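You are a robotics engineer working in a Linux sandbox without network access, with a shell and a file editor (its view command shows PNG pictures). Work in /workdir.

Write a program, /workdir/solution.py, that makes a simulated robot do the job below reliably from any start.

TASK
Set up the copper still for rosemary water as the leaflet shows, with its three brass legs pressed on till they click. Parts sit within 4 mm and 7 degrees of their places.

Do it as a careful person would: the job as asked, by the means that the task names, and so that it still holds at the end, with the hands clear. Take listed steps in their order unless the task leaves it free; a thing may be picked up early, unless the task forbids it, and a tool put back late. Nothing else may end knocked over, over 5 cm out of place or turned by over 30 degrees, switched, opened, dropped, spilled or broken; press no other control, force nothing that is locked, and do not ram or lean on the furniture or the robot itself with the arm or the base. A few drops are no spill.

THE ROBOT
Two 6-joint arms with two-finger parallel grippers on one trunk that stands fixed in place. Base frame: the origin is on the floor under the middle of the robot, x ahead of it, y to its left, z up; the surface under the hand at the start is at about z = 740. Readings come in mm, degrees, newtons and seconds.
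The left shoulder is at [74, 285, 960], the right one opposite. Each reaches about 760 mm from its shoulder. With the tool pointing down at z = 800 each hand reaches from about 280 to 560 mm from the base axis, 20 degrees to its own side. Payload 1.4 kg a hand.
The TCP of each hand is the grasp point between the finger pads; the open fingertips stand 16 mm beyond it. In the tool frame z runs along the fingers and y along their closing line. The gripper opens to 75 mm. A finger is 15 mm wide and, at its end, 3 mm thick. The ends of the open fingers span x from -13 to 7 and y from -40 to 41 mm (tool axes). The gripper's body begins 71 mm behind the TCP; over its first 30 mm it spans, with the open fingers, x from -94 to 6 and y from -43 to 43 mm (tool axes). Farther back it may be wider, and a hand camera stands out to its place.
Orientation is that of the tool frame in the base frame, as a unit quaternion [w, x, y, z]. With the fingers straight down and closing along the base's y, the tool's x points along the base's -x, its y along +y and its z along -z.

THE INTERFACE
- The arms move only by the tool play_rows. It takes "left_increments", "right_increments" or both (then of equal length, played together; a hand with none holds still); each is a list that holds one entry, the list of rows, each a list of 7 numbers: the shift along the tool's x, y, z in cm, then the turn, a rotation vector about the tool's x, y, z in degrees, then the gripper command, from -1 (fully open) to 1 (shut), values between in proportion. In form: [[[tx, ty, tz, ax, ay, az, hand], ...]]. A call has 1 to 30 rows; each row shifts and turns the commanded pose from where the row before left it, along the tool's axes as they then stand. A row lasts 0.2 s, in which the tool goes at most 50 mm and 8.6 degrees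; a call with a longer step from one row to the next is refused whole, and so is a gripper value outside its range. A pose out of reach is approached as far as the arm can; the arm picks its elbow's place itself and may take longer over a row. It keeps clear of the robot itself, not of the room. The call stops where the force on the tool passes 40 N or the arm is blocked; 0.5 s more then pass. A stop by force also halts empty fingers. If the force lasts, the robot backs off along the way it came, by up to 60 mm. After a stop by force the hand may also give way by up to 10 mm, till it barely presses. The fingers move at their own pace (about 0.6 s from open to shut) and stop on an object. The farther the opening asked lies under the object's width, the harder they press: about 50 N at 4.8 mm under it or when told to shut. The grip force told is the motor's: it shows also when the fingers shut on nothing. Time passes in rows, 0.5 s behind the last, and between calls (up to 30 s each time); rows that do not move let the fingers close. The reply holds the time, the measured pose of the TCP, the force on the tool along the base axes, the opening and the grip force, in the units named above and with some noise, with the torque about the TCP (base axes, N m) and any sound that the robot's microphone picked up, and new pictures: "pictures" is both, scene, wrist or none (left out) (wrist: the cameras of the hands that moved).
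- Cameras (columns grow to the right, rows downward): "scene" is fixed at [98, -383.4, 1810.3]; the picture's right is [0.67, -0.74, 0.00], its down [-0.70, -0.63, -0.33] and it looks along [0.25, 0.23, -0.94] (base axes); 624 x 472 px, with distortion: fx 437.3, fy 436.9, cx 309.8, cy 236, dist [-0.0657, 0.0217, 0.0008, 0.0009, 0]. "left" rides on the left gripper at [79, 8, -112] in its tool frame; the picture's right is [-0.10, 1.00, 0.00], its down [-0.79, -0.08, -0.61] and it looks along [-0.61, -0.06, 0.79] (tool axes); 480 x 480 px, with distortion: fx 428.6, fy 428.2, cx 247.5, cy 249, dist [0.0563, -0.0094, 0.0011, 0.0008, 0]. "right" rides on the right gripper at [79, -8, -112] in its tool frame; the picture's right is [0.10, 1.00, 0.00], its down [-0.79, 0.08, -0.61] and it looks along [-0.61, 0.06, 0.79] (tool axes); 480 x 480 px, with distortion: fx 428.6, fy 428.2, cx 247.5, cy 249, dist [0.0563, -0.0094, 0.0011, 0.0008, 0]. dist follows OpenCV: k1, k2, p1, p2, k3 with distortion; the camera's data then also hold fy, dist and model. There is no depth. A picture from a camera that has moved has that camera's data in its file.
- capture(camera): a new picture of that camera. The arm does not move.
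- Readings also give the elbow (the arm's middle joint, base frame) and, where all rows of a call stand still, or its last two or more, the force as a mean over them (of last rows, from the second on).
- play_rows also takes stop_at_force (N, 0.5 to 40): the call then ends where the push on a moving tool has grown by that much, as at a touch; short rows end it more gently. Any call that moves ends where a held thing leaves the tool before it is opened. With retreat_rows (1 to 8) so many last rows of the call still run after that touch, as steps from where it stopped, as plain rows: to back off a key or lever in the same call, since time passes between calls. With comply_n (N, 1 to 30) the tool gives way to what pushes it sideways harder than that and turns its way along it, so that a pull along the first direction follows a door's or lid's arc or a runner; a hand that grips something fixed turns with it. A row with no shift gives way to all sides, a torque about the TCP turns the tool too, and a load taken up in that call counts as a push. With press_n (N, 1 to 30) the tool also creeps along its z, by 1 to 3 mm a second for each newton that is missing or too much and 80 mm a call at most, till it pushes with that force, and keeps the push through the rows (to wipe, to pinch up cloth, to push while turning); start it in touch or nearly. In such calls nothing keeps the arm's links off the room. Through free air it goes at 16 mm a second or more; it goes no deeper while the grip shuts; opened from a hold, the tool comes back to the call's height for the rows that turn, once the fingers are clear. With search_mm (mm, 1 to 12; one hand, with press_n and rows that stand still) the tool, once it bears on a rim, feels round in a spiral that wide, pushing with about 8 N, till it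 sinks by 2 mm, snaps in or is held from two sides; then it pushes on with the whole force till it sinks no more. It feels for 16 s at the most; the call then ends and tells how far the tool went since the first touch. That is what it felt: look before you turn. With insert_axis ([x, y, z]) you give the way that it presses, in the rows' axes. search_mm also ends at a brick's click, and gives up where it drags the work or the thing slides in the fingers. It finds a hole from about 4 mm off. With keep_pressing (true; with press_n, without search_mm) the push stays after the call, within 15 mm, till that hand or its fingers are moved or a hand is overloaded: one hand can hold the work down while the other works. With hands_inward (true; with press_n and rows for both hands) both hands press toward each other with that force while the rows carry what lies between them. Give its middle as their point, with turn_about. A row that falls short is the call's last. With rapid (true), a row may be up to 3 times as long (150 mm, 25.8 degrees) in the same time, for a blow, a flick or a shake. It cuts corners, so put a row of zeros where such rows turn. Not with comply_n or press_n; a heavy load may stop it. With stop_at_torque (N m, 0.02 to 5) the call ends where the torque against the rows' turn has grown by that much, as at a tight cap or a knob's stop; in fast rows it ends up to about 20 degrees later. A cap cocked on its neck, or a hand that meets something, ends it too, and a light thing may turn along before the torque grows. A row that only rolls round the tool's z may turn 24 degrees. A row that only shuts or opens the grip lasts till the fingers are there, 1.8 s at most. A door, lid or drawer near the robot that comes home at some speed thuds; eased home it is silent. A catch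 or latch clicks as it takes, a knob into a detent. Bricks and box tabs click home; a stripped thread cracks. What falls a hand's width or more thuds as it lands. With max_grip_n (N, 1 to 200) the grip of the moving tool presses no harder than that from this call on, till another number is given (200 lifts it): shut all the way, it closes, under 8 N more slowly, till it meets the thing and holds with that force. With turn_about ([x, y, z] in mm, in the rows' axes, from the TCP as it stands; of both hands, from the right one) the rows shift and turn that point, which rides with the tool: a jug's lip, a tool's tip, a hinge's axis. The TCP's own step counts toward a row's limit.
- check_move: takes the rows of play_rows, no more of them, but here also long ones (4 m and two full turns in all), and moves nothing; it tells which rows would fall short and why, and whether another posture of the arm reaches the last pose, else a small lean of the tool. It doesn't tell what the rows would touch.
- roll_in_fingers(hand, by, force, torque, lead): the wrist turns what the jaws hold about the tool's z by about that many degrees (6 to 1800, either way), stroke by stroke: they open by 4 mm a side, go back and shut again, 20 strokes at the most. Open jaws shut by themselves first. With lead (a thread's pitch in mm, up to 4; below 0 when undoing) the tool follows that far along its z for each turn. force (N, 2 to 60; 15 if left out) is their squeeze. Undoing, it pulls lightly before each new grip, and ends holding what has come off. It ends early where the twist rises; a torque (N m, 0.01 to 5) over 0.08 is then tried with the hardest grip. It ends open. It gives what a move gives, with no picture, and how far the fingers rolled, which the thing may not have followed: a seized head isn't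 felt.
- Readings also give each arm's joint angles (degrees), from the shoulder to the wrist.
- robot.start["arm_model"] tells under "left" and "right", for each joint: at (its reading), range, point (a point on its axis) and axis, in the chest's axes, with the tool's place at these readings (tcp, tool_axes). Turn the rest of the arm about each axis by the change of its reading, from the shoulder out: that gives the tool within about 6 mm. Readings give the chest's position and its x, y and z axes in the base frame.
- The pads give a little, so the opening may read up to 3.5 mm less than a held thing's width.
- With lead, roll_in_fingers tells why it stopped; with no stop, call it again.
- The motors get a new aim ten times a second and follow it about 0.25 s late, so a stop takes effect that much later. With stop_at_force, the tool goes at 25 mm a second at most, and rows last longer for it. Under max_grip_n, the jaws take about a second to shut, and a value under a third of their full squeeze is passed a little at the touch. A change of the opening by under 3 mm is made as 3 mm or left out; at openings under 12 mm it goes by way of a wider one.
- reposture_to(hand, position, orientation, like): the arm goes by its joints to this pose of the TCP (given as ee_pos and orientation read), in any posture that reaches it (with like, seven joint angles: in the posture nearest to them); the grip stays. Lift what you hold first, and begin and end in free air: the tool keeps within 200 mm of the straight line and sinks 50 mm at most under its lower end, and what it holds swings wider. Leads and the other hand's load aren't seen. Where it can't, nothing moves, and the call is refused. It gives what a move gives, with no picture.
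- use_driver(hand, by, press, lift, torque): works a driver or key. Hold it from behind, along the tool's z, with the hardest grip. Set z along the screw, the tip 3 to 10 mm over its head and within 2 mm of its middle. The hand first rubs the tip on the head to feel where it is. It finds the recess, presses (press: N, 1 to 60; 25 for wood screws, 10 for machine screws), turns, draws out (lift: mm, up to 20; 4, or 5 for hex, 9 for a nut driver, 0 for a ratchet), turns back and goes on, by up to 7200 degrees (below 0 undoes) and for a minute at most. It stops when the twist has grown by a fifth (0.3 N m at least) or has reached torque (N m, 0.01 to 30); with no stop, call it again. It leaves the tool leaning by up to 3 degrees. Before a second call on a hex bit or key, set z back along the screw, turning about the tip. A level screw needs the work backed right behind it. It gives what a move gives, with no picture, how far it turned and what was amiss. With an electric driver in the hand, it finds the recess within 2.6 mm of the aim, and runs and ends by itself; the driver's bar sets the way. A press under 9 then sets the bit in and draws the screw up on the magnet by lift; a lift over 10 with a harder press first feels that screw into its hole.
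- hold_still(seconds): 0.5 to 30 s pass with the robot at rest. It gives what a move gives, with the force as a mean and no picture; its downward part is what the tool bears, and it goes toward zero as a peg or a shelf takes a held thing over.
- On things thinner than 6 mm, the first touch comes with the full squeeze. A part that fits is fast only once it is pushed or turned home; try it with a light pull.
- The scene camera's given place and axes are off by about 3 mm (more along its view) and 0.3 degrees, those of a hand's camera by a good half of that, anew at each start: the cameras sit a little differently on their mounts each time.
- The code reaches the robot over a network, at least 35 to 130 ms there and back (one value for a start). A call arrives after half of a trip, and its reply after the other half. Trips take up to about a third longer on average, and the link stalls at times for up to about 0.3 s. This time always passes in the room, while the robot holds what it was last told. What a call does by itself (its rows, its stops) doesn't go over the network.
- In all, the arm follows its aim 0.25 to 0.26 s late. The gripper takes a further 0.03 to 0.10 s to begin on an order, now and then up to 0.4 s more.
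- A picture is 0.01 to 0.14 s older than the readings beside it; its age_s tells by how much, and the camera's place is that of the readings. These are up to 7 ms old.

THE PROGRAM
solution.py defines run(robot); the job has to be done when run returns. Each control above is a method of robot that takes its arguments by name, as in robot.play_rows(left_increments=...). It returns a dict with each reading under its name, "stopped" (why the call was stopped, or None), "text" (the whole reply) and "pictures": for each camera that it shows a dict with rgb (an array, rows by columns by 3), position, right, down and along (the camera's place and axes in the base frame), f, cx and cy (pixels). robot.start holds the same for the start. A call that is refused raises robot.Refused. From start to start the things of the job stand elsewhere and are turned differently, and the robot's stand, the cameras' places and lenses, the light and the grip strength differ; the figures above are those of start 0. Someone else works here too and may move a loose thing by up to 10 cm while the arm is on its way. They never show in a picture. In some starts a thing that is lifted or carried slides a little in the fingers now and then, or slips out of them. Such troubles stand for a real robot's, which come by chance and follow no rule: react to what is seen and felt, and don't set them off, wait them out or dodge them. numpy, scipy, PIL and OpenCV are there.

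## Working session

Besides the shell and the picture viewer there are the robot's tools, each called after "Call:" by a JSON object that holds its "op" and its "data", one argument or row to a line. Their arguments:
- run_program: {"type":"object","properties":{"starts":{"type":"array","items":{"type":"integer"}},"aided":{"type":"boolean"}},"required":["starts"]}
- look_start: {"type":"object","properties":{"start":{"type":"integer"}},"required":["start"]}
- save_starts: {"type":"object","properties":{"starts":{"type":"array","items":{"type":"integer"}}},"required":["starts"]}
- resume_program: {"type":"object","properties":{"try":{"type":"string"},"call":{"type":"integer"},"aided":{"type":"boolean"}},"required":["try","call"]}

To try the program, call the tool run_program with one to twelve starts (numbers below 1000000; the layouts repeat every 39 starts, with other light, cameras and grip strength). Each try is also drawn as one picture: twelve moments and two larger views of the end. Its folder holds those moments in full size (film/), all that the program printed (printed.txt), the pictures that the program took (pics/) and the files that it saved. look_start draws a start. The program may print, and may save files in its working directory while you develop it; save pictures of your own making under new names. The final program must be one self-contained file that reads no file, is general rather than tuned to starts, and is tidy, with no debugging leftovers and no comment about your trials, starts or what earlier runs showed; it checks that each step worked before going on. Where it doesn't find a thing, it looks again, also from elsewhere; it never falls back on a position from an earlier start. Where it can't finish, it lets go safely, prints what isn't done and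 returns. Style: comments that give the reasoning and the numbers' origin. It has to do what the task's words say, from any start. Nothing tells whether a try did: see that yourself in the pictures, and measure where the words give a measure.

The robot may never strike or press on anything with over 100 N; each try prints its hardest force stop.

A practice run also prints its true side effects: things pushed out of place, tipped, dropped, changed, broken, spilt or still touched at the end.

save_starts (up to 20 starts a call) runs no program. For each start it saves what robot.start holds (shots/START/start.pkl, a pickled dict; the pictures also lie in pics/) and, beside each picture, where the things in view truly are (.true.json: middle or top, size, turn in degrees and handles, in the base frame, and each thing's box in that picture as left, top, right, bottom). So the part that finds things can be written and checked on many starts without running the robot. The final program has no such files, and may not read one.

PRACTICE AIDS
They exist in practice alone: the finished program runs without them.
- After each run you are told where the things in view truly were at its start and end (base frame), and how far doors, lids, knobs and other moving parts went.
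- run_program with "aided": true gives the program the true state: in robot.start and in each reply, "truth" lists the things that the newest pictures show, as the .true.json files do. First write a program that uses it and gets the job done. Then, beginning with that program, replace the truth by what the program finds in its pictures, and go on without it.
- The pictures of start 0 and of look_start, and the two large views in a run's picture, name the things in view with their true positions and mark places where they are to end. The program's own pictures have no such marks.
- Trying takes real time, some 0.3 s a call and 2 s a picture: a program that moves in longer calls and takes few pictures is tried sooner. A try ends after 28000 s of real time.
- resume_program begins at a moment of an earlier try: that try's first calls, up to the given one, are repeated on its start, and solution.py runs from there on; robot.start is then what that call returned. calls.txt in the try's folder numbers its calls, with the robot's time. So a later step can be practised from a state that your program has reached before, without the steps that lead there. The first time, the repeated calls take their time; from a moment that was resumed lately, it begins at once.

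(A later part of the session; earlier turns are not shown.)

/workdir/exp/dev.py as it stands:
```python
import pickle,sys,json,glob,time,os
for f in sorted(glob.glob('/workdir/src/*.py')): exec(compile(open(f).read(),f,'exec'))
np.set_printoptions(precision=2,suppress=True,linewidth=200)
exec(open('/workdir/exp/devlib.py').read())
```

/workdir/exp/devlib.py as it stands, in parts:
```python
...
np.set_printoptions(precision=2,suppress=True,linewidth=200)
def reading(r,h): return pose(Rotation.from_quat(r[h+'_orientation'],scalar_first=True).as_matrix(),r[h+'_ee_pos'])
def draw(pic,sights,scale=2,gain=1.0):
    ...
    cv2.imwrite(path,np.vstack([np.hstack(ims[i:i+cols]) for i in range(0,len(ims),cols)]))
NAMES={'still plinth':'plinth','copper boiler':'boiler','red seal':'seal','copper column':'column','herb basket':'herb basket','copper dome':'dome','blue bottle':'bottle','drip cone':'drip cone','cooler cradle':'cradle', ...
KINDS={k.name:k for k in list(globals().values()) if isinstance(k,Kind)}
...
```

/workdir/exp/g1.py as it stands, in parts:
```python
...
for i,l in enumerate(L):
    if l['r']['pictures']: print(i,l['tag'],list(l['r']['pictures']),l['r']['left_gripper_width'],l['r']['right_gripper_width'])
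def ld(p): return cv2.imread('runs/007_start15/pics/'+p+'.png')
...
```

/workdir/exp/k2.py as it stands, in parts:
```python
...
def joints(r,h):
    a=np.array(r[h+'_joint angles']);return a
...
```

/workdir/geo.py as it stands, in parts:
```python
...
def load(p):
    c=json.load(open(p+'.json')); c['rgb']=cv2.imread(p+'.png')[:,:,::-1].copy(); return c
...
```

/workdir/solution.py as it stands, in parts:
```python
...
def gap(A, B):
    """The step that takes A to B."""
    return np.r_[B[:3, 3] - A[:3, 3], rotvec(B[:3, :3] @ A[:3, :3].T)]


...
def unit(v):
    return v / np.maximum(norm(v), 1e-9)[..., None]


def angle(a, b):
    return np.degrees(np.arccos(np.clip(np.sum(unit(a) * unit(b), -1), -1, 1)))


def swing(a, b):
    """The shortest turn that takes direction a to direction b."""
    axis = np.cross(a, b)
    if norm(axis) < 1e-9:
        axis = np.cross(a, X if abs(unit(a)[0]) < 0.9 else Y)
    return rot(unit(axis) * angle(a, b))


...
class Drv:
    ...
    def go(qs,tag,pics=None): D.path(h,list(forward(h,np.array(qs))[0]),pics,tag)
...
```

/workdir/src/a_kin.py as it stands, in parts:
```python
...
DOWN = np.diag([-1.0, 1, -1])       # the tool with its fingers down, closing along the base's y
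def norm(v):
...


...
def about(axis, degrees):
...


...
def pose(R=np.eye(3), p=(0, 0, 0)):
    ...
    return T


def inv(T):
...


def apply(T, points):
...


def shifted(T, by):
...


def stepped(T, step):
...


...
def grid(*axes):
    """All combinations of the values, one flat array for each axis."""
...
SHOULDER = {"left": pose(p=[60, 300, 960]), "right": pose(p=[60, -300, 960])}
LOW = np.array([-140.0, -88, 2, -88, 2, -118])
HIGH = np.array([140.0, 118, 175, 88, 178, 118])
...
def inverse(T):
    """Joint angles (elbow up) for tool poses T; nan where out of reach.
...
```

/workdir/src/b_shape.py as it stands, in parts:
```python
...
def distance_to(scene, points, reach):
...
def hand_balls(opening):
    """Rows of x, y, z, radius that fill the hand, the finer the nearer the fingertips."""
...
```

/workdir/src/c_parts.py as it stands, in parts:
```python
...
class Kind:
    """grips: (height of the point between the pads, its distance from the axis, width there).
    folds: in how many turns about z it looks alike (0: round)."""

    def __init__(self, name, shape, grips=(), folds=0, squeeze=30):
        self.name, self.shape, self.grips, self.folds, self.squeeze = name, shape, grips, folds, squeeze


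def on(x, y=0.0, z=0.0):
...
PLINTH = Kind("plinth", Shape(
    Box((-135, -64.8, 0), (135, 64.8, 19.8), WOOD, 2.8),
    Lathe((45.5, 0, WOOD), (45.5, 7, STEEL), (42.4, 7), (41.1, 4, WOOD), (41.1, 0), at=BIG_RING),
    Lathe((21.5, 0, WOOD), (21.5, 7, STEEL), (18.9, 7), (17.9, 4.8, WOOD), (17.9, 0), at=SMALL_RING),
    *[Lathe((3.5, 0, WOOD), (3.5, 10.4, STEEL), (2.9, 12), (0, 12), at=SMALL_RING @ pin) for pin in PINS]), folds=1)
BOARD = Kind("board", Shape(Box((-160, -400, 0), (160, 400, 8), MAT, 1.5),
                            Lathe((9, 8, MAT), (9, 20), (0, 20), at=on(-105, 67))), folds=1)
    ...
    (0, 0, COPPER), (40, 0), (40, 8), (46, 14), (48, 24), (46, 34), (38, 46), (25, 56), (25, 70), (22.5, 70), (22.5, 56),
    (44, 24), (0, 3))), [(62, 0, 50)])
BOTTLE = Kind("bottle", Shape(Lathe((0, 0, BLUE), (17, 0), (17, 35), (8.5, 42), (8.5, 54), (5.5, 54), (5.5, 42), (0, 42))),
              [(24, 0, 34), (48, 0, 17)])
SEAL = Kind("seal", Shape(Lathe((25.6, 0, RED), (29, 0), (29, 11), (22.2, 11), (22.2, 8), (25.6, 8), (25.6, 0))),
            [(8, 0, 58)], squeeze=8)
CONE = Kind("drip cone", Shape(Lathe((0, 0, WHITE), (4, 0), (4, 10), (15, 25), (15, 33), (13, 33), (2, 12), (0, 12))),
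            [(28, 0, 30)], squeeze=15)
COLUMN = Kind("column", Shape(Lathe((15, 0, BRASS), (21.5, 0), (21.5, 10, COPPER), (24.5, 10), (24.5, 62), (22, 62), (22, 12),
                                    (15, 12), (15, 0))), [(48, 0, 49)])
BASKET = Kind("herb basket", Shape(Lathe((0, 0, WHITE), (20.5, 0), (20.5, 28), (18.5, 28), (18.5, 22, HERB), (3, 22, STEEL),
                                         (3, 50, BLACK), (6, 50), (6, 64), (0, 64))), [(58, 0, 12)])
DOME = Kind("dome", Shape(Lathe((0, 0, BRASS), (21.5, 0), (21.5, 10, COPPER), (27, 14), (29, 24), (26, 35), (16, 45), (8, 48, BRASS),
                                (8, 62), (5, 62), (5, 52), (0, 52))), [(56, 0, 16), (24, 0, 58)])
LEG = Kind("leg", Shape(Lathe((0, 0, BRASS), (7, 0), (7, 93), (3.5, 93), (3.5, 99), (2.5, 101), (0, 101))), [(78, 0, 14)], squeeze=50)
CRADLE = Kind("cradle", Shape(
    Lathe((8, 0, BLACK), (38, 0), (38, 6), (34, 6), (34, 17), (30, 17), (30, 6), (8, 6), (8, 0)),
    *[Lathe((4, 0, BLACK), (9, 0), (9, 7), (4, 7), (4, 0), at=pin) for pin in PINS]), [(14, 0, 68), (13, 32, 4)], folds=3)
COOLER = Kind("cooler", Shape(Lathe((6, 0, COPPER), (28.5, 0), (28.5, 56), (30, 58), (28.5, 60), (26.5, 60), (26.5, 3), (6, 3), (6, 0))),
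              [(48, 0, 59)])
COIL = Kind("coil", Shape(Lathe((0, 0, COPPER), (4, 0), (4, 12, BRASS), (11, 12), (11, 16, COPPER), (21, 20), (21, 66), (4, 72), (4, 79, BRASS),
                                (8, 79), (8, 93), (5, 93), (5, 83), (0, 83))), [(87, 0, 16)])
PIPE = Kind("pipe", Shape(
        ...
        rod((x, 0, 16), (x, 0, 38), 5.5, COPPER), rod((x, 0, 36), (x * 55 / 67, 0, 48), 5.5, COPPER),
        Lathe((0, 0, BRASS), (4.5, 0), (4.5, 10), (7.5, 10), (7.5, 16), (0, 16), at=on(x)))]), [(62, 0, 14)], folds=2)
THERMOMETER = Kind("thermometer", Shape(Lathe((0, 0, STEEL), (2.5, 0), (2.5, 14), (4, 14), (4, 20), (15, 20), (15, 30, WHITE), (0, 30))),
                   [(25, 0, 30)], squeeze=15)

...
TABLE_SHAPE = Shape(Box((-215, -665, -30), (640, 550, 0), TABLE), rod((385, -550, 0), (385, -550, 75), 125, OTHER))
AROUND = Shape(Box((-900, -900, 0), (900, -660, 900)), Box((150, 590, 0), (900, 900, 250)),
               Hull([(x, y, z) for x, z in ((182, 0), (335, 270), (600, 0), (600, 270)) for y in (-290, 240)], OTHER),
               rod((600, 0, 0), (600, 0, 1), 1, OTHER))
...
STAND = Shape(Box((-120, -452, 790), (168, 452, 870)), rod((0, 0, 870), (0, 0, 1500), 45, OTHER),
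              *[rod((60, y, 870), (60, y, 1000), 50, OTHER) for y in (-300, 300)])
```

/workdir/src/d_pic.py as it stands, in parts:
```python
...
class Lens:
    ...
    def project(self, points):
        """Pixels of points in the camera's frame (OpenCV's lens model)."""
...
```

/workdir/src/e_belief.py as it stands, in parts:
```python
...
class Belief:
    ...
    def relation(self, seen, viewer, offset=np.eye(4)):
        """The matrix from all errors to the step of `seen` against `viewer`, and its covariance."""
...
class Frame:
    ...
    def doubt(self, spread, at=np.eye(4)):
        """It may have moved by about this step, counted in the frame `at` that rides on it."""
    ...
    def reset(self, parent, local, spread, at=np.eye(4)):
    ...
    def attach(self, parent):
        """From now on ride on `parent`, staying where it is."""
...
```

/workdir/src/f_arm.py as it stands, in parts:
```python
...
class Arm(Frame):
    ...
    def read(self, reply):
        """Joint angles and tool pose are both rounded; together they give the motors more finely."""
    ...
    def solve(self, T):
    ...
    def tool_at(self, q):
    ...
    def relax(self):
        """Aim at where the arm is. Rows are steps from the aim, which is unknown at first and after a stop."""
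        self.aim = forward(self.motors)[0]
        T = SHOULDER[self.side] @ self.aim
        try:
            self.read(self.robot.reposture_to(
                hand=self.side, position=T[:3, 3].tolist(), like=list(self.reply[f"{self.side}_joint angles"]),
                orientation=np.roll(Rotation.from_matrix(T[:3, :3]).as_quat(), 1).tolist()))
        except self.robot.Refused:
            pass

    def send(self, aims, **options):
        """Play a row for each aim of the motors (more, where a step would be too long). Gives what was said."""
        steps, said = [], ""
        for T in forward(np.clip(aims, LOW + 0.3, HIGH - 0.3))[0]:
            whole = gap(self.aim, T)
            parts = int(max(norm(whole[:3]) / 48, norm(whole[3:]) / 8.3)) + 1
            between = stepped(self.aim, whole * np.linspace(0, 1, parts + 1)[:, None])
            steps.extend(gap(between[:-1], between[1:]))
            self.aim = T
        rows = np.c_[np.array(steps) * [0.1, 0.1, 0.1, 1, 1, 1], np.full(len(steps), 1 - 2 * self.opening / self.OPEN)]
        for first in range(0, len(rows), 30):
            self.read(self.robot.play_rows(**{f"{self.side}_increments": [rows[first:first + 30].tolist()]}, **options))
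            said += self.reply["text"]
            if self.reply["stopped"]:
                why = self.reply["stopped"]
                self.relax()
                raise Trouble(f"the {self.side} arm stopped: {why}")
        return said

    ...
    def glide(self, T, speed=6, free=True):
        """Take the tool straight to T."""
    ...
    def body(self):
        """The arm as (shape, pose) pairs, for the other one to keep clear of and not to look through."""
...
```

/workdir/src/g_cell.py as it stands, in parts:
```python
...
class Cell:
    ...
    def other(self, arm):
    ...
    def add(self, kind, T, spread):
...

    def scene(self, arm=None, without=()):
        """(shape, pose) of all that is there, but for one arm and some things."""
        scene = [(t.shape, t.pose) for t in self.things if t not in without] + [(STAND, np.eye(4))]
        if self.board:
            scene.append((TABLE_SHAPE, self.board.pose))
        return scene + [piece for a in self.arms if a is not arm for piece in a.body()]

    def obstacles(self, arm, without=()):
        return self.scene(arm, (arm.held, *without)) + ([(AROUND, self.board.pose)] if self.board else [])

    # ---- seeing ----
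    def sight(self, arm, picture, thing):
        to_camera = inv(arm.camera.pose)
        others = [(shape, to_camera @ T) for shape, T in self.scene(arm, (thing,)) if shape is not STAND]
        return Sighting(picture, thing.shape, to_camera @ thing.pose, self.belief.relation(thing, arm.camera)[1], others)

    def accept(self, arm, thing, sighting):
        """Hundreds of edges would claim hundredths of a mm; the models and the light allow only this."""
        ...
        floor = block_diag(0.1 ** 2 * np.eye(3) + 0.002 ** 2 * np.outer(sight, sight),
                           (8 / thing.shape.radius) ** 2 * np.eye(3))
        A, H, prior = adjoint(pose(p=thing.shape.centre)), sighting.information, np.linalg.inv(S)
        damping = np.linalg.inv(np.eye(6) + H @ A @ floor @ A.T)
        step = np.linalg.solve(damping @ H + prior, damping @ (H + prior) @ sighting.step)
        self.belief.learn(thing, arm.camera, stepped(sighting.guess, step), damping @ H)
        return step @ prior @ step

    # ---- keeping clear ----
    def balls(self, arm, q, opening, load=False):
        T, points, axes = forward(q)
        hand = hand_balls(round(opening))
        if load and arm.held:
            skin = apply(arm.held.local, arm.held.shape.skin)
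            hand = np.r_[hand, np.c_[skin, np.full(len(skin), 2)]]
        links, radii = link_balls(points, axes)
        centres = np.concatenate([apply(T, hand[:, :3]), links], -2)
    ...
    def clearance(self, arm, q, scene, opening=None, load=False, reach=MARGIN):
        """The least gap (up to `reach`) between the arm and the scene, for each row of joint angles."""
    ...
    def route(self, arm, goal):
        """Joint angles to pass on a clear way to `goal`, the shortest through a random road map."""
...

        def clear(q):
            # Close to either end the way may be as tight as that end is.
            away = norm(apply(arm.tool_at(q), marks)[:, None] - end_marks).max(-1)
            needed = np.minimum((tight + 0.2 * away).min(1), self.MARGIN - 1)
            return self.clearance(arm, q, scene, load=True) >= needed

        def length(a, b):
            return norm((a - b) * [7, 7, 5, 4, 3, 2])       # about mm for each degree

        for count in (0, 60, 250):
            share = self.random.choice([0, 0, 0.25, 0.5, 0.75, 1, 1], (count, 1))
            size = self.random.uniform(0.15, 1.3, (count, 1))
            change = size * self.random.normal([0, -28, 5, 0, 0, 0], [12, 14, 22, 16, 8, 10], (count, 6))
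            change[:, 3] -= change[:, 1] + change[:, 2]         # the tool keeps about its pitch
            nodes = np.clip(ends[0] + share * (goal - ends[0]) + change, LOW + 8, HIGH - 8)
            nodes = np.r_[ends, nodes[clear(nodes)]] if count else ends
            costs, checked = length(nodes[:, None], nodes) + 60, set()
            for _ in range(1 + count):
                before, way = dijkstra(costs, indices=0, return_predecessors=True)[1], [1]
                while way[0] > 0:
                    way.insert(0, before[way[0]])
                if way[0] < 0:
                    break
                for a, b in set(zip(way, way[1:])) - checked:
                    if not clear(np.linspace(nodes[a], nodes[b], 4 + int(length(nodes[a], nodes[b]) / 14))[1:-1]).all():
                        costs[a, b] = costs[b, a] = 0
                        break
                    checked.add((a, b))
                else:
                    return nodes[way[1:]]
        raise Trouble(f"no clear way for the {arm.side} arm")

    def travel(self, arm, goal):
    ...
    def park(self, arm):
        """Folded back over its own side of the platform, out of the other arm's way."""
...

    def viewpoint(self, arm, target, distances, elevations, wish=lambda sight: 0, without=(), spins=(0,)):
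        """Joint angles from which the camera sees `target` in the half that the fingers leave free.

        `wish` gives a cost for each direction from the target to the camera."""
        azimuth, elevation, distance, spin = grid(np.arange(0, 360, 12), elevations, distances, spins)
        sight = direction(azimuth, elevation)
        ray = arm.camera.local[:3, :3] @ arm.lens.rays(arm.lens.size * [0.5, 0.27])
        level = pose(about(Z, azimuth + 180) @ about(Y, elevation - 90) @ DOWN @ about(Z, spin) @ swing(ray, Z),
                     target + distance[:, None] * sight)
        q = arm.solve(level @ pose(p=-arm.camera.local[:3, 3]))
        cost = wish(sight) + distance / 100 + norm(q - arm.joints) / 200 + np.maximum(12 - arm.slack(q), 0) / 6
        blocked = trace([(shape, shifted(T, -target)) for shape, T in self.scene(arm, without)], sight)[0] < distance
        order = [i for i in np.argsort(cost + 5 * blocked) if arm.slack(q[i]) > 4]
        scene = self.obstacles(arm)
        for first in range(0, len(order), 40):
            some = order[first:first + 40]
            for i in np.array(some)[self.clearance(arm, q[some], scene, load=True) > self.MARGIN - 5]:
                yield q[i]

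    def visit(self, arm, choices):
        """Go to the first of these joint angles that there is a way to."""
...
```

```bash
cd /workdir && python - <<'EOF'
import re
s=open('src/c_parts.py').read()
s=s.replace('''    """grips: (height of the point between the pads, its distance from the axis, width there).
    folds: in how many turns about z it looks alike (0: round)."""
''','''    """grips: height, width, how far beyond the TCP the pads take it, and distance from the axis.
    folds: in how many turns about z it looks alike (0: round)."""
''')
for a,b in [("[(62, 0, 50)]","[(64, 50, 8, 0)]"),("[(24, 0, 34), (48, 0, 17)]","[(48, 17, 9, 0), (26, 34, 4, 0)]"),("[(8, 0, 58)]","[(7, 58, 10, 0), (9, 58, 10, 0)]"),
 ("[(28, 0, 30)]","[(29, 30, 7, 0)]"),("[(48, 0, 49)]","[(50, 49, 4, 0), (34, 49, 4, 0)]"),("[(58, 0, 12)]","[(57, 12, 8, 0)]"),("[(56, 0, 16), (24, 0, 58)]","[(55, 16, 9, 0), (25, 58, 4, 0)]"),
 ("[(78, 0, 14)]","[(80, 14, 2, 0)]"),("[(14, 0, 68), (13, 32, 4)]","[(13, 68, 10, 0), (13, 4, 10, 32)]"),("[(48, 0, 59)]","[(50, 59, 6, 0)]"),("[(87, 0, 16)]","[(86, 16, 9, 0), (50, 42, 4, 0)]"),
 ("[(62, 0, 14)]","[(62, 14, 9, 0)]"),("[(25, 0, 30)]","[(25, 30, 9, 0)]")]:
    assert a in s,a
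    s=s.replace(a,b)
open('src/c_parts.py','w').write(s)
EOF
cat > src/h_plan.py <<'EOF'


# ----------------------------------------------------------------------------------------------
# Choosing hand and grasp. A grasp is a pose of the tool in the part's frame; each is tried at all
# TURNS about the part's axis, where the part is and where it is to go.
# ----------------------------------------------------------------------------------------------
TURNS = pose(about(Z, np.arange(0, 360, 15)))
STANDOFF = 45       # mm back along the fingers, from where a grasp begins and where it ends


def gape(width):
    """The fingers come and go 8 mm off each side: several times the arm's error."""
    return min(width + 16, Arm.OPEN)


@functools.lru_cache(maxsize=None)
def grasps(kind):
    """Tool poses (grasp, turn), and each grasp's grip. Only the pads may touch the part."""
    tools, grips = [], []
    for grip, pitch in itertools.product(kind.grips, range(-75, 106, 15)):
        height, width, depth, offset = grip
        tool = TURNS @ pose(about(Y, -pitch) @ DOWN, (0, offset, height)) @ on(0, 0, -depth)
        fits = np.ones(len(TURNS), bool)
        for opening, back in ((width + 5, 0), (gape(width), 0), (gape(width), 15), (gape(width), 30)):
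            balls = hand_balls(round(opening))
            gaps = distance_to([(kind.shape, np.eye(4))], apply(tool @ on(0, 0, -back), balls[:, :3]), 40) - balls[:, 3]
            fits &= np.all(gaps > np.where(balls[:, 3] < 12, 1, 4), 1)
        if fits.any():
            tools.append(np.where(fits[:, None, None], tool, np.nan))
            grips.append((*grip, abs(pitch - 15) / 50 + 0.7 * (pitch < 0) + 0.7 * kind.grips.index(grip)))
    return np.array(tools), np.array(grips)


class Planner(Cell):
    def effort(self, arm, tools, opening, rise, without):
        """A cost for each tool pose, also standing off and raised by `rise`; infinite where it cannot be."""
        q = arm.solve(np.stack([tools, tools @ on(0, 0, -STANDOFF), shifted(tools, rise * Z)]))
        slack = arm.slack(q).min(0)
        # Near a joint's end, with the elbow straight or with the wrist folded, small corrections fail.
        cost = (np.maximum(20 - slack, 0) / 10 + np.maximum(55 - q[..., 2].min(0), 0) / 15
                + (abs(q[0, :, 4] - 90) / 50) ** 2 + abs(q[0, :, 5]) / 150)
        cost[(slack < 5) | ~(q[..., 2].min(0) > 24)] = np.inf
        scene = self.fixed(without)
        floor = [piece for piece in scene if piece[0] in (TABLE_SHAPE, BOARD.shape)]
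        for pieces, weight, keys in ((floor, 1.5, q[:1]), ([p for p in scene if p not in floor], 6, q)):
            for key in keys:
                rows = np.flatnonzero(np.isfinite(cost))
                if len(rows):
                    gaps = self.clearance(arm, key[rows], pieces, opening, reach=15)
                    cost[rows] += np.where(gaps > 0.7, weight / len(keys) / np.maximum(gaps, 0.1), np.inf)
        return cost

    def efforts(self, arm, thing, T, rise):
        """The cost of each grasp and turn, were the thing at T."""
        tools, grips = grasps(thing.kind)
        cost = np.zeros(tools.shape[:2])
        for width in set(grips[:, 1]):
            rows = grips[:, 1] == width
            cost[rows] = self.effort(arm, (T @ tools[rows]).reshape(-1, 4, 4), gape(width), rise,
                                     (thing,)).reshape(-1, len(TURNS))
        return cost + grips[:, 4:] / 2
EOF
python - <<'EOF'
s=open('/workdir/src/g_cell.py').read()
s=s.replace('''    def obstacles(self, arm, without=()):
        return self.scene(arm, (arm.held, *without)) + ([(AROUND, self.board.pose)] if self.board else [])
''','''    def obstacles(self, arm):
        return self.fixed((arm.held,)) + self.other(arm).body()
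''')
s=s.replace('''    def scene(self, arm=None, without=()):
        """(shape, pose) of all that is there, but for one arm and some things."""
        scene = [(t.shape, t.pose) for t in self.things if t not in without] + [(STAND, np.eye(4))]
        if self.board:
            scene.append((TABLE_SHAPE, self.board.pose))
        return scene + [piece for a in self.arms if a is not arm for piece in a.body()]
''','''    def scene(self, without=()):
        """(shape, pose) of the table and all that is on it, but for some things."""
        return [(t.shape, t.pose) for t in self.things if t not in without] + (
            [(TABLE_SHAPE, self.board.pose)] if self.board else [])

    def fixed(self, without=()):
        return self.scene(without) + [(STAND, np.eye(4))] + ([(AROUND, self.board.pose)] if self.board else [])

    def in_view(self, arm, without=()):
        return self.scene(without) + self.other(arm).body()
''')
s=s.replace("for shape, T in self.scene(arm, (thing,)) if shape is not STAND]","for shape, T in self.in_view(arm, (thing,))]")
s=s.replace("for shape, T in self.scene(arm, without)], sight)","for shape, T in self.in_view(arm, without)], sight)")
open('/workdir/src/g_cell.py','w').write(s)
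s=open('/workdir/src/h_plan.py').read()
s=s.replace('''        scene = self.fixed(without)
        floor = [piece for piece in scene if piece[0] in (TABLE_SHAPE, BOARD.shape)]
        for pieces, weight, keys in ((floor, 1.5, q[:1]), ([p for p in scene if p not in floor], 6, q)):
''','''        floor = self.scene([t for t in self.things if t is not self.board])
        rest = [piece for piece in self.fixed((self.board, *without)) if piece[0] is not TABLE_SHAPE]
        for pieces, weight, keys in ((floor, 1.5, q[:1]), (rest, 6, q)):
''')
open('/workdir/src/h_plan.py','w').write(s)
EOF
cat > exp/fake.py <<'EOF'
class Fake:
    """kinematic robot without errors or pictures, for testing the planning"""
    class Refused(Exception): pass
    def __init__(s,start):
        s.start=start;s.r=dict(start);s.T={h:reading(start,h) for h in ('left','right')};s.t=0;s.calls=0
        for h in s.T: s.put(h)
    def put(s,h):
        q=inverse(inv(SHOULDER[h])@s.T[h]);assert np.isfinite(q).all()
        s.r[h+'_ee_pos']=s.T[h][:3,3].tolist();s.r[h+'_orientation']=Rotation.from_matrix(s.T[h][:3,:3]).as_quat(scalar_first=True).tolist()
        if h=='left': q=(q-[0,0,0,0,180,0])*[-1,1,1,1,-1,-1]
        s.r[h+'_joint angles']=np.insert(q,2,0).tolist();s.r['stopped']=None;s.r['text']='';s.calls+=1
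    def reposture_to(s,**k): return dict(s.r)
    def capture(s,**k): return dict(s.r)
    def play_rows(s,**k):
        for h in s.T:
            for row in k.get(h+'_increments',[[]])[0]:
                assert norm(np.array(row[:3]))<=5 and norm(np.array(row[3:6]))<=8.6
                s.T[h]=stepped(s.T[h],np.array(row[:6])*[10,10,10,1,1,1]);s.r[h+'_gripper_width']=37.5*(1-row[6]);s.t+=0.2
            s.put(h)
        s.t+=0.5
        return dict(s.r)
def populate(C,truth):
    pl=[t for t in truth if t['name']=='still plinth'][0]
    out={}
    for t in truth:
        if t['name'] not in NAMES: continue
        k=KINDS[NAMES[t['name']]];c=np.array(t['centre'])
        if k is BOARD: C.board=th=C.add(k,on(c[0],c[1],740),[1,1,.2,.05,.05,.05])
        else:
            R=about(Z,t['yaw']);th=C.add(k,pose(R,c-R@k.shape.centre),[.5,.5,.3,.1,.1,.3] if k is PLINTH else [2,2,1]+[2 if t['tilt']<2 else 10]*2+[3 if k.folds else .1])
        out.setdefault(k.name,[]).append(th)
    return out
EOF
cat > exp/t1.py <<'EOF'
exec(open('/workdir/exp/dev.py').read());exec(open('/workdir/exp/fake.py').read())
s=sys.argv[1]
st=pickle.load(open(f'shots/{s}/start.pkl','rb'));R=Fake(st);C=Planner(R)
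truth=json.load(open(f'shots/{s}/pics/000_scene.true.json'))['things']
print([(t['name'],t['centre'],t['size'],t['yaw']) for t in truth if t['name'] in('still kit board','cooler cradle','arched pipe')])
th=populate(C,truth)
for a in C.arms: C.park(a)
for t in C.things:
    if not t.kind.grips: continue
    t0=time.time();tools,grips=grasps(t.kind);t1=time.time()
    E=[C.efforts(a,t,t.pose,40) for a in C.arms];t2=time.time()
    i=int(np.argmin([e.min() for e in E]));a=C.arms[i];n,k=np.unravel_index(E[i].argmin(),E[i].shape)
    T=t.pose@tools[n,k];t3=time.time()
    r=C.route(a,a.solve(T@on(0,0,-STANDOFF)))
    print(t.kind.name,len(grips),a.side,'%.2f'%E[i].min(),np.isfinite(E[i]).sum(),grips[n],a.solve(T).round(0),len(r),'%.2f %.2f %.2f'%(t1-t0,t2-t1,time.time()-t3))
EOF
python exp/t1.py 15
```

```text
[('cooler cradle', [589.0, -277.0, 756.0], [96.0, 97.0, 17.0], -92.0), ('arched pipe', [353.0, -40.0, 785.0], [149.0, 15.0, 68.0], -90.0)]
boiler 10 left 0.66 50 [64.  50.   8.   0.   0.3] [-13.  41.  88.  20.  91.   1.] 1 0.05 0.02 0.01
seal 26 left 0.51 123 [ 7. 58. 10.  0.  0.] [-17.  37. 107.  21.  89.  -2.] 1 0.06 0.06 0.01
column 26 left 0.68 118 [50.  49.   4.   0.   0.3] [ 6. 45. 85. 20. 93.  5.] 1 0.06 0.04 0.01
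herb basket 13 left 0.54 97 [57. 12.  8.  0.  0.] [-21.  15. 128.  22.  89.  -6.] 1 0.04 0.03 0.01
seal 26 left 0.50 160 [ 7. 58. 10.  0.  0.] [ -2.  27. 124.  13.  90.  -1.] 1 0.00 0.05 0.01
dome 18 left 0.52 117 [55. 16.  9.  0.  0.] [ 2. 38. 92. 35. 91.  3.] 1 0.08 0.05 0.01
bottle 20 right 0.51 129 [48. 17.  9.  0.  0.] [ 17.  10. 136.  18.  90.   2.] 1 0.06 0.06 0.01
drip cone 13 right 0.53 102 [29. 30.  7.  0.  0.] [-31.  24. 127.  15.  91.   4.] 1 0.03 0.02 0.01Traceback (most recent call last):
  File "/workdir/exp/t1.py", line 14, in <module>
    r=C.route(a,a.solve(T@on(0,0,-STANDOFF)))
  File "/workdir/src/g_cell.py", line 123, in route
    raise Trouble(f"no clear way for the {arm.side} arm")
Trouble: no clear way for the left arm
```

```bash
cd /workdir && python - <<'EOF'
s=open('exp/fake.py').read()
s=s.replace("    out={}\n","    out={}\n    if not any(t['name']=='still kit board' for t in truth):\n        p=[t for t in truth if t['name']=='arched pipe'][0]['centre'];truth=truth+[dict(name='still kit board',centre=[p[0]+105,p[1],744])]\n")
s=s.replace("pose(R,c-R@k.shape.centre)","pose(R,c-R@k.shape.centre*([0,0,1] if k is CRADLE else 1))")
open('exp/fake.py','w').write(s)
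s=open('exp/t1.py').read()
s=s.replace("    T=t.pose@","    if not np.isfinite(E[i].min()): print(t.kind.name,'none',len(grips),np.isfinite(tools[...,0,0]).sum(1));continue\n    T=t.pose@")
open('exp/t1.py','w').write(s)
EOF
python exp/t1.py 15;  python exp/t1.py 22
```

```text
[('cooler cradle', [589.0, -277.0, 756.0], [96.0, 97.0, 17.0], -92.0), ('arched pipe', [353.0, -40.0, 785.0], [149.0, 15.0, 68.0], -90.0)]
boiler 10 left 0.66 50 [64.  50.   8.   0.   0.3] [-13.  41.  88.  20.  91.   1.] 1 0.05 0.03 0.01
seal 26 left 1.30 85 [ 9.  58.  10.   0.   0.7] [-17.  37. 106.  22.  89.  -2.] 1 0.06 0.06 0.01
column 26 left 0.68 105 [50.  49.   4.   0.   0.3] [ 6. 45. 85. 20. 93.  5.] 1 0.06 0.04 0.01
herb basket 13 left 0.54 95 [57. 12.  8.  0.  0.] [-21.  15. 128.  22.  89.  -6.] 1 0.03 0.05 0.01
seal 26 left 1.29 98 [ 9.  58.  10.   0.   0.7] [ -2.  27. 124.  14.  90.  -1.] 1 0.00 0.05 0.01
dome 18 left 0.52 102 [55. 16.  9.  0.  0.] [ 2. 38. 92. 35. 91.  3.] 1 0.07 0.05 0.01
bottle 20 right 0.51 120 [48. 17.  9.  0.  0.] [ 17.  10. 136.  18.  90.   2.] 1 0.07 0.06 0.01
drip cone 13 right 0.56 89 [29. 30.  7.  0.  0.] [-31.  24. 127.  15.  91.   4.] 1 0.03 0.03 0.01
cradle none 1 [6]
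cooler 13 right 0.69 23 [50.  59.   6.   0.   0.3] [-13.  58.  62.  31.  87.  -5.] 1 0.03 0.01 0.01
coil 26 right 0.65 125 [86.  16.   9.   0.   0.3] [-20.  40.  86.  24.  90.  -0.] 1 0.08 0.05 0.01
pipe 13 right 0.52 75 [62. 14.  9.  0.  0.] [ 42.  30. 104.  32.  89.  -3.] 1 0.08 0.05 0.01
thermometer 13 right 0.53 67 [25. 30.  9.  0.  0.] [-14.  42.  92.  30.  89.  -5.] 1 0.03 0.03 0.01
leg 13 right 0.54 85 [80. 14.  2.  0.  0.] [ 11.  27. 106.  32.  89.  -4.] 1 0.03 0.04 0.01
leg 13 right 0.52 89 [80. 14.  2.  0.  0.] [  4.  26. 108.  32.  91.   4.] 1 0.00 0.04 0.01
[('cooler cradle', [450.0, -322.0, 756.0], [96.0, 97.0, 17.0], -90.0), ('arched pipe', [253.0, -90.0, 785.0], [149.0, 15.0, 68.0], -90.0)]
boiler 10 left 0.55 76 [64. 50.  8.  0.  0.] [-23.  37.  92.  36.  92.   7.] 1 0.05 0.04 0.01
seal 26 left 1.29 72 [ 9.  58.  10.   0.   0.7] [-31.  25. 127.  13.  90.  -1.] 1 0.06 0.07 0.01
column 26 left 0.54 142 [50. 49.  4.  0.  0.] [-0. 39. 93. 33. 88. -6.] 1 0.06 0.05 0.01
herb basket 13 right 0.55 44 [57. 12.  8.  0.  0.] [67. 49. 73. 43. 88. -8.] 1 0.03 0.05 0.01
seal 26 left 1.59 49 [ 9. 58. 10.  0.  1.] [-14.  15. 145.  20.  90.  40.] 1 0.00 0.04 0.01
dome 18 left 0.54 115 [55. 16.  9.  0.  0.] [-11.  20. 121.  24.  92.   6.] 1 0.07 0.06 0.01
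bottle 20 right 0.81 19 [48.  17.   9.   0.   0.3] [ 46.  13. 133.  33.  90.  20.] 1 0.06 0.07 0.01
drip cone 13 right 0.57 60 [29. 30.  7.  0.  0.] [-30.  16. 136.  14.  93.  10.] 1 0.05 0.03 0.01
cradle 1 right 0.90 4 [13.  68.  10.   0.   0.3] [-6. 47. 87. 46. 90. 24.] 1 0.11 0.01 0.01
cooler 13 right 0.51 82 [50. 59.  6.  0.  0.] [-21.  43.  85.  37.  89.  -2.] 1 0.03 0.03 0.01
coil 26 right 0.51 190 [86. 16.  9.  0.  0.] [-53.   5. 134.  26.  90.  -1.] 1 0.07 0.07 0.01
pipe 13 right 0.52 62 [62. 14.  9.  0.  0.] [ 47.  10. 132.  23.  91.   2.] 1 0.07 0.04 0.01
thermometer 13 right 0.54 71 [25. 30.  9.  0.  0.] [-38.  30. 116.  19.  90.   1.] 1 0.03 0.03 0.01
leg 13 right 0.53 83 [80. 14.  2.  0.  0.] [  4.   7. 133.  25.  91.   4.] 1 0.03 0.04 0.01
leg 13 right 0.54 81 [80. 14.  2.  0.  0.] [ -5.   7. 133.  25.  89.  -5.] 1 0.00 0.05 0.01
```

```bash
cd /workdir && python - <<'EOF'
s=open('src/g_cell.py').read()
s=s.replace("wish=lambda sight: 0,","wish=lambda sight, q: 0,").replace("cost = wish(sight) +","cost = wish(sight, q) +")
s=s.replace("`wish` gives a cost for each direction from the target to the camera.","`wish` gives a cost for each direction from the target to the camera and its joint angles.")
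s=s.replace('''    # ---- keeping clear ----''','''    def look(self, arm, *things):
        """Take a picture and learn from it. Gives the sighting of each thing that is in view."""
        picture, sightings = arm.picture(), {}
        for thing in things:
            sighting = self.sight(arm, picture, thing)
            if sighting.visible:
                sightings[thing] = sighting
                if sighting.quality > 0.35:
                    self.accept(arm, thing, sighting)
        return sightings

    # ---- keeping clear ----''')
open('src/g_cell.py','w').write(s)
s=open('src/c_parts.py').read()
s=s.replace("[(13, 68, 10, 0), (13, 4, 10, 32)]","[(13, 68, 10, 0), (16, 68, 10, 0)]")
open('src/c_parts.py','w').write(s)
EOF
cat > exp/hook.py <<'EOF'


# ---------------- development hooks (not part of the final program) ----------------
import pickle, time, traceback
np.set_printoptions(precision=2,suppress=True,linewidth=200)
LOGF=open('log.txt','w');SNAPS=[];REPLIES=[]
class Wrap:
    def __init__(s,robot):
        s._r=robot;s.start=robot.start;s.Refused=robot.Refused;s.n=0;s.last=robot.start;s.truth=[];s.note(robot.start);Wrap.me=s
    def note(s,r):
        for t in r.get('truth') or []:
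            s.truth=[u for u in s.truth if not(u['name']==t['name'] and (norm(np.subtract(u['centre'],t['centre']))<20 or t['name'] not in('red seal','brass leg')))]+[t]
    def __getattr__(s,name):
        f=getattr(s._r,name)
        def g(**k):
            s.n+=1;r=f(**k);s.last=r;s.note(r)
            REPLIES.append(dict(n=s.n,name=name,args=k,r={a:(b if a!='pictures' else {c:{x:y for x,y in d.items() if x!='rgb'} for c,d in b.items()}) for a,b in r.items()}))
            return r
        return g
def log(*a):
    w=getattr(Wrap,'me',None)
    print('[%d %.0f]'%(w.n,w.last.get('t',0)) if w else '',*a,file=LOGF,flush=True)
_pic=Arm.picture
def _picture(self):
    p=_pic(self);C=CELL[0]
    SNAPS.append(dict(n=Wrap.me.n,side=self.side,width=self.width,mount=self.camera.local.copy(),cam=self.camera.pose.copy(),tool=self.pose.copy(),
        things=[(t.kind.name,t.pose.copy()) for t in C.things],arms=[(a.pose.copy(),a.width,a.joints.copy(),a.parent.pose.copy()) for a in C.arms],sights=[],tag=TAG[0],truth=Wrap.me.last.get('truth'),grey=p.grey))
    return p
Arm.picture=_picture;CELL=[None];TAG=['']
_init=Cell.__init__
def _cinit(self,*a): CELL[0]=self;_init(self,*a)
Cell.__init__=_cinit
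_sight=Cell.sight
def _csight(self,arm,picture,thing,*a,**k):
    cov=self.belief.relation(thing,arm.camera)[1]
    S=_sight(self,arm,picture,thing,*a,**k)
    if S.visible and SNAPS:
        SNAPS[-1]['sights'].append(dict(i=self.things.index(thing) if thing in self.things else -1,name=thing.kind.name,guess=S.guess,pose=S.pose,cov=cov,q=S.quality,uv=picture.project(apply(S.pose,S.outline.local)).astype(np.float32),found=getattr(S,'found',np.zeros(len(S.outline))).astype(np.float16)))
        log('  see',arm.side[0],thing.kind.name,'q %.2f n %d'%(S.quality,len(S.outline)),S.step.round(1))
    return S
Cell.sight=_csight
_accept=Cell.accept
def _caccept(self,arm,thing,S):
    chi=_accept(self,arm,thing,S)
    if chi>12: log('    chi %.0f'%chi)
    if SNAPS: SNAPS[-1]['cam']=arm.camera.pose.copy();SNAPS[-1]['things']=[(t.kind.name,t.pose.copy()) for t in self.things]
    return chi
Cell.accept=_caccept
def dump(): pickle.dump(dict(snaps=SNAPS,replies=REPLIES,truth=Wrap.me.truth),open('log.pkl','wb'))
NAMES={'still plinth':'plinth','copper boiler':'boiler','red seal':'seal','copper column':'column','herb basket':'herb basket','copper dome':'dome','blue bottle':'bottle','drip cone':'drip cone','cooler cradle':'cradle','copper cooler':'cooler','copper coil':'coil','arched pipe':'pipe','dial thermometer':'thermometer','brass leg':'leg','still kit board':'board'}
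KINDS={k.name:k for k in list(globals().values()) if isinstance(k,Kind)}
EOF
cat > exp/x1.py <<'EOF'
def calibrate(C,P):
    for arm in C.arms:
        arm.grip(0,15)
        seen=[]
        for i in range(6):
            wish=lambda sight,q:-np.min([norm((q-s)*[1.5,1,1,1,1,0.7]) for s in seen],0)/25 if seen else angle(sight,unit(arm.camera.pose[:3,3]-P.middle))/20
            if not C.visit(arm,C.viewpoint(arm,P.middle,(280,340),(35,50,65,80),wish,(P,),(-35,0,35))): log('no view');continue
            seen.append(arm.joints.copy());log('view',arm.joints.round(0))
            C.look(arm,P,*([C.board] if i>1 else []))
        C.park(arm)
        log(arm.errors,arm.lag.T)
def show(C,arm,thing):
    H=C.other(arm);c=np.array([330,0,1000.]);sg=1 if arm.side=='left' else -1
    def posture(axis_wish):
        # part poses whose axis is near the wish, reachable
        az,sp=grid(np.arange(0,360,15),np.arange(0,360,15))
        R=swing(Z,axis_wish)@about(Z,az[::24])
        T=pose(R,c-R@thing.shape.centre)@inv(thing.local);q=arm.solve(T)
        ok=np.flatnonzero(arm.slack(q)>8)
        ok=[i for i in ok[np.argsort(norm(q[ok]-[0,10,100,40,90,0]))] if C.clearance(arm,q[i:i+1],C.fixed((thing,)),load=True)[0]>18]
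        return q[ok[0]] if ok else None
    for tilt in (0,55):
        axis=about(X,-sg*tilt)@Z   # foot swings toward the other arm
        q=posture(axis)
        if q is None: log('no posture',tilt);continue
        C.travel(arm,q);TAG[0]='show '+thing.kind.name
        thing.doubt([1,1,1,1,1,1]);C.look(arm,thing)
        done=[]
        for i in range(3 if tilt==0 else 2):
            ax=thing.pose[:3,2];want=((90,90,60)[i] if tilt==0 else (150,125)[i])
            wish=lambda sight,q:abs(angle(sight,ax)-want)/8+(np.maximum(50-angle(sight,done[-1]),0)/10 if done and tilt==0 else 0)
            if not C.visit(H,C.viewpoint(H,thing.middle,(185,205,230,260),(-35,-25,-12,0,12,30),wish,(thing,),(0,))): log('no view');continue
            done.append(unit(H.camera.pose[:3,3]-thing.middle));C.look(H,thing)
        C.park(H)
def run(robot):
    robot=Wrap(robot)
    try:
        C=Planner(robot)
        for a in C.arms: C.park(a)
        robot.capture(camera='scene')
        th=populate(C,robot.truth);P=th['plinth'][0];log(sorted(th))
        calibrate(C,P)
        todo=[t for t in C.things if t.kind.grips and t is th[t.kind.name][0]]
        for t in todo:
            try:
                TAG[0]='pick '+t.kind.name;log('==',t.kind.name)
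                tools,grips=grasps(t.kind);E=[C.efforts(a,t,t.pose,40) for a in C.arms]
                i=int(np.argmin([e.min() for e in E]));a=C.arms[i];n,k=np.unravel_index(E[i].argmin(),E[i].shape)
                if not np.isfinite(E[i].min()): log('no grasp');continue
                for el in (25,55):
                    if C.visit(a,C.viewpoint(a,t.middle,(200,230,260),(el,el+10),without=(t,))): C.look(a,t)
                G=tools[n,k];w=grips[n,1];log(a.side,grips[n])
                a.grip(gape(w))
                C.travel(a,a.solve(t.pose@G@on(0,0,-STANDOFF)));C.look(a,t)
                a.glide(t.pose@G@on(0,0,-22));C.look(a,t)
                a.glide(t.pose@G,4);C.look(a,t);log('at grasp',gap(t.pose@G,a.pose))
                home=t.pose.copy()
                a.grip(0,t.kind.squeeze);log('width',a.width,a.reply[a.side+'_finger_force'],a.reply['text'][:150].replace('\n',' '))
                if t.kind is SEAL:
                    for f in (15,30,8): a.grip(0,f);log('width',f,a.width)
                t.attach(a);a.held=t;t.doubt([1.5,1.5,1,2,2,2],on(0,0,grips[n,0]));C.look(a,t)
                a.glide(shifted(a.pose,40*Z));C.look(a,t);log('in hand',gap(G,inv(t.local)),a.width)
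                show(C,a,t)
                log('in hand',gap(G,inv(t.local)),a.width)
                goal=home@inv(t.local)
                C.travel(a,a.solve(shifted(goal,40*Z)));a.glide(shifted(goal,15*Z));a.glide(shifted(goal,-0.5*Z),3,False);log('down',gap(goal,a.pose))
                a.grip(gape(w));a.held=None;t.reset(None,t.pose,[2,2,1,2,2,2]);a.glide(a.pose@on(0,0,-STANDOFF));C.look(a,t)
                a.grip(0,15);C.park(a)
            except Trouble as e:
                log('TROUBLE',e,traceback.format_exc())
                if a.held: break
    finally: dump()
EOF
sed -n '/^def populate/,$p' exp/fake.py > exp/populate.py
cat > exp/build.sh <<'EOF'
#!/bin/bash
cd /workdir; cat src/*.py "$@" > solution.py; python -m py_compile solution.py && wc -l solution.py
EOF
chmod +x exp/build.sh; exp/build.sh exp/hook.py exp/populate.py exp/x1.py
cat > exp/dry.py <<'EOF'
# dry run of solution.py on the kinematic fake: no pictures
import sys,os,json
os.makedirs('/tmp/dry',exist_ok=True);os.chdir('/tmp/dry')
exec(compile(open('/workdir/solution.py').read(),'solution.py','exec'))
def reading(r,h): return pose(Rotation.from_quat(r[h+'_orientation'],scalar_first=True).as_matrix(),r[h+'_ee_pos'])
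exec(open('/workdir/exp/fake.py').read().split('def populate')[0])
s=sys.argv[1];st=pickle.load(open(f'/workdir/shots/{s}/start.pkl','rb'));st['truth']=json.load(open(f'/workdir/shots/{s}/pics/000_scene.true.json'))['things']
Cell.look=lambda *a,**k:{}
Arm.DRAG=np.zeros(6)
R=Fake(st);t0=time.time();run(R);print('robot s',R.t,'cpu',time.time()-t0)
EOF
python exp/dry.py 22; cut -c1-160 /tmp/dry/log.txt | grep -v '^ \|width\|in hand\|down' | head -70
```

```text
1301 solution.py
robot s 356.89999999999094 cpu 4.516907453536987
[5 0] ['board', 'boiler', 'bottle', 'coil', 'column', 'cooler', 'cradle', 'dome', 'drip cone', 'herb basket', 'leg', 'pipe', 'plinth', 'seal', 'thermometer']
[7 0] view [-34.  22. 110.  20. 114. -10.]
[8 0] view [-59.  53.  47.  76.  79.  98.]
[10 0] view [-67.  47.  64.  66.  57. -79.]
[11 0] view [-62.  19. 114.  20.  65. -87.]
[12 0] view [-29.  51.  61.  64. 126.  35.]
[13 0] view [-43.  23. 101.  32. 104.  92.]
[14 0] [[0.   0.   0.   0.   0.   0.  ]
[16 0] view [ 16.  14. 111.  43.  69.   1.]
[17 0] view [ 55.  36.  83.  70. 122. 106.]
[18 0] view [ 49.  -7. 144.  13. 114.  83.]
[20 0] view [  46.   28.   88.   65.  105. -100.]
[21 0] view [ 41. -14. 153.   2.  99. -38.]
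[22 0] view [ 12.  -5. 144.  14.  61. -93.]
[23 0] [[0.   0.   0.   0.   0.   0.  ]
[23 0] == boiler
[26 0] left [64. 50.  8.  0.  0.]
[30 0] at grasp [ 0.11 -0.15  0.01  0.04  0.02  0.  ]
[32 0] no posture 0
[44 0] == seal
[46 0] left [ 9.  58.  10.   0.   0.7]
[50 0] at grasp [ 0.17  0.05  0.   -0.01  0.02 -0.04]
[75 0] == column
[77 0] left [50. 49.  4.  0.  0.]
[82 0] at grasp [ 0.19  0.18  0.04 -0.04  0.03 -0.  ]
[104 0] == herb basket
[107 0] right [57. 12.  8.  0.  0.]
[111 0] at grasp [ 0.07  0.14  0.01 -0.05  0.01 -0.  ]
[113 0] no posture 0
[125 0] == dome
[128 0] left [55. 16.  9.  0.  0.]
[132 0] at grasp [ 0.11 -0.19  0.    0.06  0.01  0.  ]
[134 0] no posture 0
[148 0] == bottle
[151 0] right [48.  17.   9.   0.   0.3]
[156 0] at grasp [ 0.05 -0.08  0.02 -0.    0.02  0.01]
[158 0] no posture 0
[158 0] TROUBLE no clear way for the right arm Traceback (most recent call last):
Trouble: no clear way for the right arm
```

```bash
cd /workdir && sed -i 's/c=np.array(\[330,0,1000.\]);sg=1 if arm.side==.left. else -1/sg=1 if arm.side=="left" else -1;c=np.array([340,70*sg,950.])/' exp/x1.py && exp/build.sh exp/hook.py exp/populate.py exp/x1.py && cat >> exp/dry.py <<'EOF'
EOF
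python - <<'EOF'
s=open('/workdir/exp/dry.py').read()
s=s.replace("R=Fake(st)","""_route=Cell.route
def _r(self,arm,goal):
    try: return _route(self,arm,goal)
    except Trouble:
        sc=self.obstacles(arm);q=np.array([arm.joints,goal]);log('ROUTE FAIL',q,self.clearance(arm,q,sc,load=True),[(i,self.clearance(arm,q,[p],load=True).round(0)) for i,p in enumerate(sc) if self.clearance(arm,q,[p],load=True).min()<24],self.clearance(arm,np.linspace(*q,20),sc,load=True));raise
Cell.route=_r
R=Fake(st)""")
open('/workdir/exp/dry.py','w').write(s)
EOF
for s in 22 15 0; do python exp/dry.py $s; grep -A3 'no \|TROU\|ROUTE' /tmp/dry/log.txt | cut -c1-260| head -30; done
```

```text
1301 solution.py
robot s 420.39999999998827 cpu 5.656069040298462
[185 0] ROUTE FAIL [[ 45.56   7.48 129.05  43.51  89.99  19.56]
 [ 32.59  21.65  78.72  79.63  89.98  77.59]] [19.93 25.  ] [(11, array([23., 25.])), (17, array([20., 25.]))] [19.93 15.43  8.56  5.54 -0.44  1.1   8.19 16.26 22.46 25.   25.   25.   25.   25.   25.   25.   25.   25.   25.   25.  ]
[185 0] TROUBLE no clear way for the right arm Traceback (most recent call last):
  File "solution.py", line 1292, in run
  File "solution.py", line 1255, in show
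  File "solution.py", line 1066, in travel
--
Trouble: no clear way for the right arm

robot s 934.2000000000589 cpu 11.045165300369263
robot s 969.5000000000651 cpu 31.358357191085815
[153 0] ROUTE FAIL [[-15.01 -15.03  95.01  70.    89.96   0.02]
 [ 77.19   7.44 116.14  12.11 148.1   40.75]] [25. 25.] [] [ 25.    25.    25.    25.    25.    25.    25.    25.    25.    25.    25.    25.    16.43  -5.63 -18.54 -27.65 -23.3  -24.61  -4.1   25.  ]
[153 0] ROUTE FAIL [[-15.01 -15.03  95.01  70.    89.96   0.02]
 [ 79.04  20.12  96.49  41.07 155.87  65.52]] [25.   24.45] [] [ 25.    25.    25.    25.    25.    25.    25.    25.    25.    25.    25.    19.93  -1.89 -17.14 -34.1  -46.67 -23.96 -23.57   9.73  24.45]
[154 0] ROUTE FAIL [[ 23.14  19.6   96.52  48.51  23.11 -73.59]
 [ 77.19   7.44 116.14  12.11 148.1   40.75]] [25. 25.] [] [ 25.    21.24   7.48  10.53  14.86   5.65   0.84 -12.82 -23.66 -32.18 -37.67 -31.04 -23.63  -4.96   0.79   3.57   3.87   1.08  13.25  25.  ]
[154 0] ROUTE FAIL [[ 23.14  19.6   96.52  48.51  23.11 -73.59]
 [ 79.04  20.12  96.49  41.07 155.87  65.52]] [25.   24.45] [] [ 25.    22.08   8.97  11.31  15.92   8.46  -4.67 -14.85 -32.99 -38.63 -47.3  -31.24 -12.37  -7.81  -1.92  -5.36   1.58   6.32  17.32  24.45]
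[154 0] ROUTE FAIL [[ 23.14  19.6   96.52  48.51  23.11 -73.59]
 [ 77.04  -5.03 131.45  -1.4  138.78  27.54]] [25.   20.08] [(20, array([25., 20.]))] [ 25.    19.67   4.42   7.34  11.12  -2.24  -2.24 -16.38 -23.6  -39.08 -37.31 -35.63 -22.55  -4.26   2.57   4.47  -1.51   4.19  12.17  20.08]
[157 0] ROUTE FAIL [[ 61.25 -27.09 150.07 -10.08 103.45   5.32]
 [ 77.91  21.06  84.14  59.63 144.37  70.96]] [25.   24.75] [] [ 25.    19.86  13.69  11.86   5.23   3.56  -0.1   -6.13  -4.48  -7.3  -10.49  -6.41  -1.95   2.87   8.05  13.58  19.43  23.36  25.    24.75]
[167 0] in hand [ 0.04 -0.2   0.04  0.03  0.01 -0.03] 0.0
[170 0] down [ 0.1  -0.28  0.51  0.01  0.03  0.04]
--
[183 0] ROUTE FAIL [[-29.04   5.29 119.23   7.92 146.2   37.88]
 [-79.23  21.32  94.34  46.32  23.26 -69.88]] [23.54 20.92] [(20, array([24., 21.]))] [ 23.54  12.93   2.71  -1.15   3.67  -0.26  -2.59 -16.   -30.87 -31.69 -31.71 -30.86 -18.87 -11.85  -3.91   0.99   5.32  -3.08   6.47  20.92]
[183 0] ROUTE FAIL [[-29.04   5.29 119.23   7.92 146.2   37.88]
 [-74.44 -19.84 144.38  -6.08  51.99 -17.84]] [23.54 25.  ] [(20, array([24., 25.]))] [ 23.54  10.75  -1.33 -11.26  -8.9   -6.9   -6.92 -15.75 -19.7  -15.02  -9.69  -6.7   -7.94  -9.44  -4.11   5.72  12.02  14.73  23.03  25.  ]
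[194 0] in hand [ 0.04 -0.    0.02  0.    0.01  0.01] 0.0
[198 0] down [-0.02 -0.07  0.52  0.    0.01  0.02]
--
[338 0] ROUTE FAIL [[-49.21 -13.22 141.7  -16.23  97.09   3.49]
 [-77.43   7.86 115.11  15.07  30.34 -43.2 ]] [22.88 20.08] [(11, array([23., 25.])), (20, array([25., 20.]))] [22.88 21.83 20.8  19.82 19.41 17.68 14.83 12.43 10.46  8.91  7.77  6.85  5.63  5.84  7.17  7.96  9.11 11.22 16.12 20.08]
[351 0] in hand [ 0.07 -0.01  0.02 -0.    0.02 -0.  ] 0.0
[354 0] down [ 0.21 -0.07  0.52  0.02  0.02 -0.01]
```

```bash
cd /workdir && python - <<'EOF'
s=open('src/g_cell.py').read()
s=s.replace("def clear(q):","def clear(q, margin):").replace("self.MARGIN - 1)\n            return","margin - 1)\n            return")
s=s.replace('''        for count in (0, 60, 250):
''','''        tools = arm.tool_at(ends)
        exits = arm.solve(np.concatenate([shifted(tools @ on(0, 0, -back), up * Z)
                                          for back, up in ((0, 50), (0, 110), (0, 170), (50, 0), (50, 60), (100, 60))]))
        exits = exits[arm.slack(exits) > 3]
        for count, margin in ((0, self.MARGIN), (50, self.MARGIN), (80, 17), (200, 11)):
''')
s=s.replace('''            nodes = np.clip(ends[0] + share * (goal - ends[0]) + change, LOW + 8, HIGH - 8)
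            nodes = np.r_[ends, nodes[clear(nodes)]] if count else ends
''','''            nodes = np.r_[exits, np.clip(ends[0] + share * (goal - ends[0]) + change, LOW + 8, HIGH - 8)]
            nodes = np.r_[ends, nodes[clear(nodes, margin)]] if count else ends
''')
s=s.replace('''                    if not clear(np.linspace(nodes[a], nodes[b], 4 + int(length(nodes[a], nodes[b]) / 14))[1:-1]).all():
''','''                    between = np.linspace(nodes[a], nodes[b], 4 + int(length(nodes[a], nodes[b]) / 14))[1:-1]
                    if not clear(between, margin).all():
''').replace("range(1 + count)","range(1 + 2 * count)")
open('src/g_cell.py','w').write(s)
EOF
exp/build.sh exp/hook.py exp/populate.py exp/x1.py;for s in 22 15 0; do python exp/dry.py $s; grep  'no \|TROU\|ROUTE' /tmp/dry/log.txt | cut -c1-260| head -30; done
```

```text
1306 solution.py
robot s 959.2000000000637 cpu 17.253806114196777
[189 0] ROUTE FAIL [[-29.     5.32 119.17   7.89 146.21  37.79]
robot s 933.8000000000591 cpu 10.510754823684692
robot s 968.2000000000645 cpu 27.368357181549072
[155 0] ROUTE FAIL [[ 77.21   7.46 116.14  12.05 148.1   40.72]
[184 0] ROUTE FAIL [[-29.04   5.3  119.22   7.92 146.2   37.88]
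```

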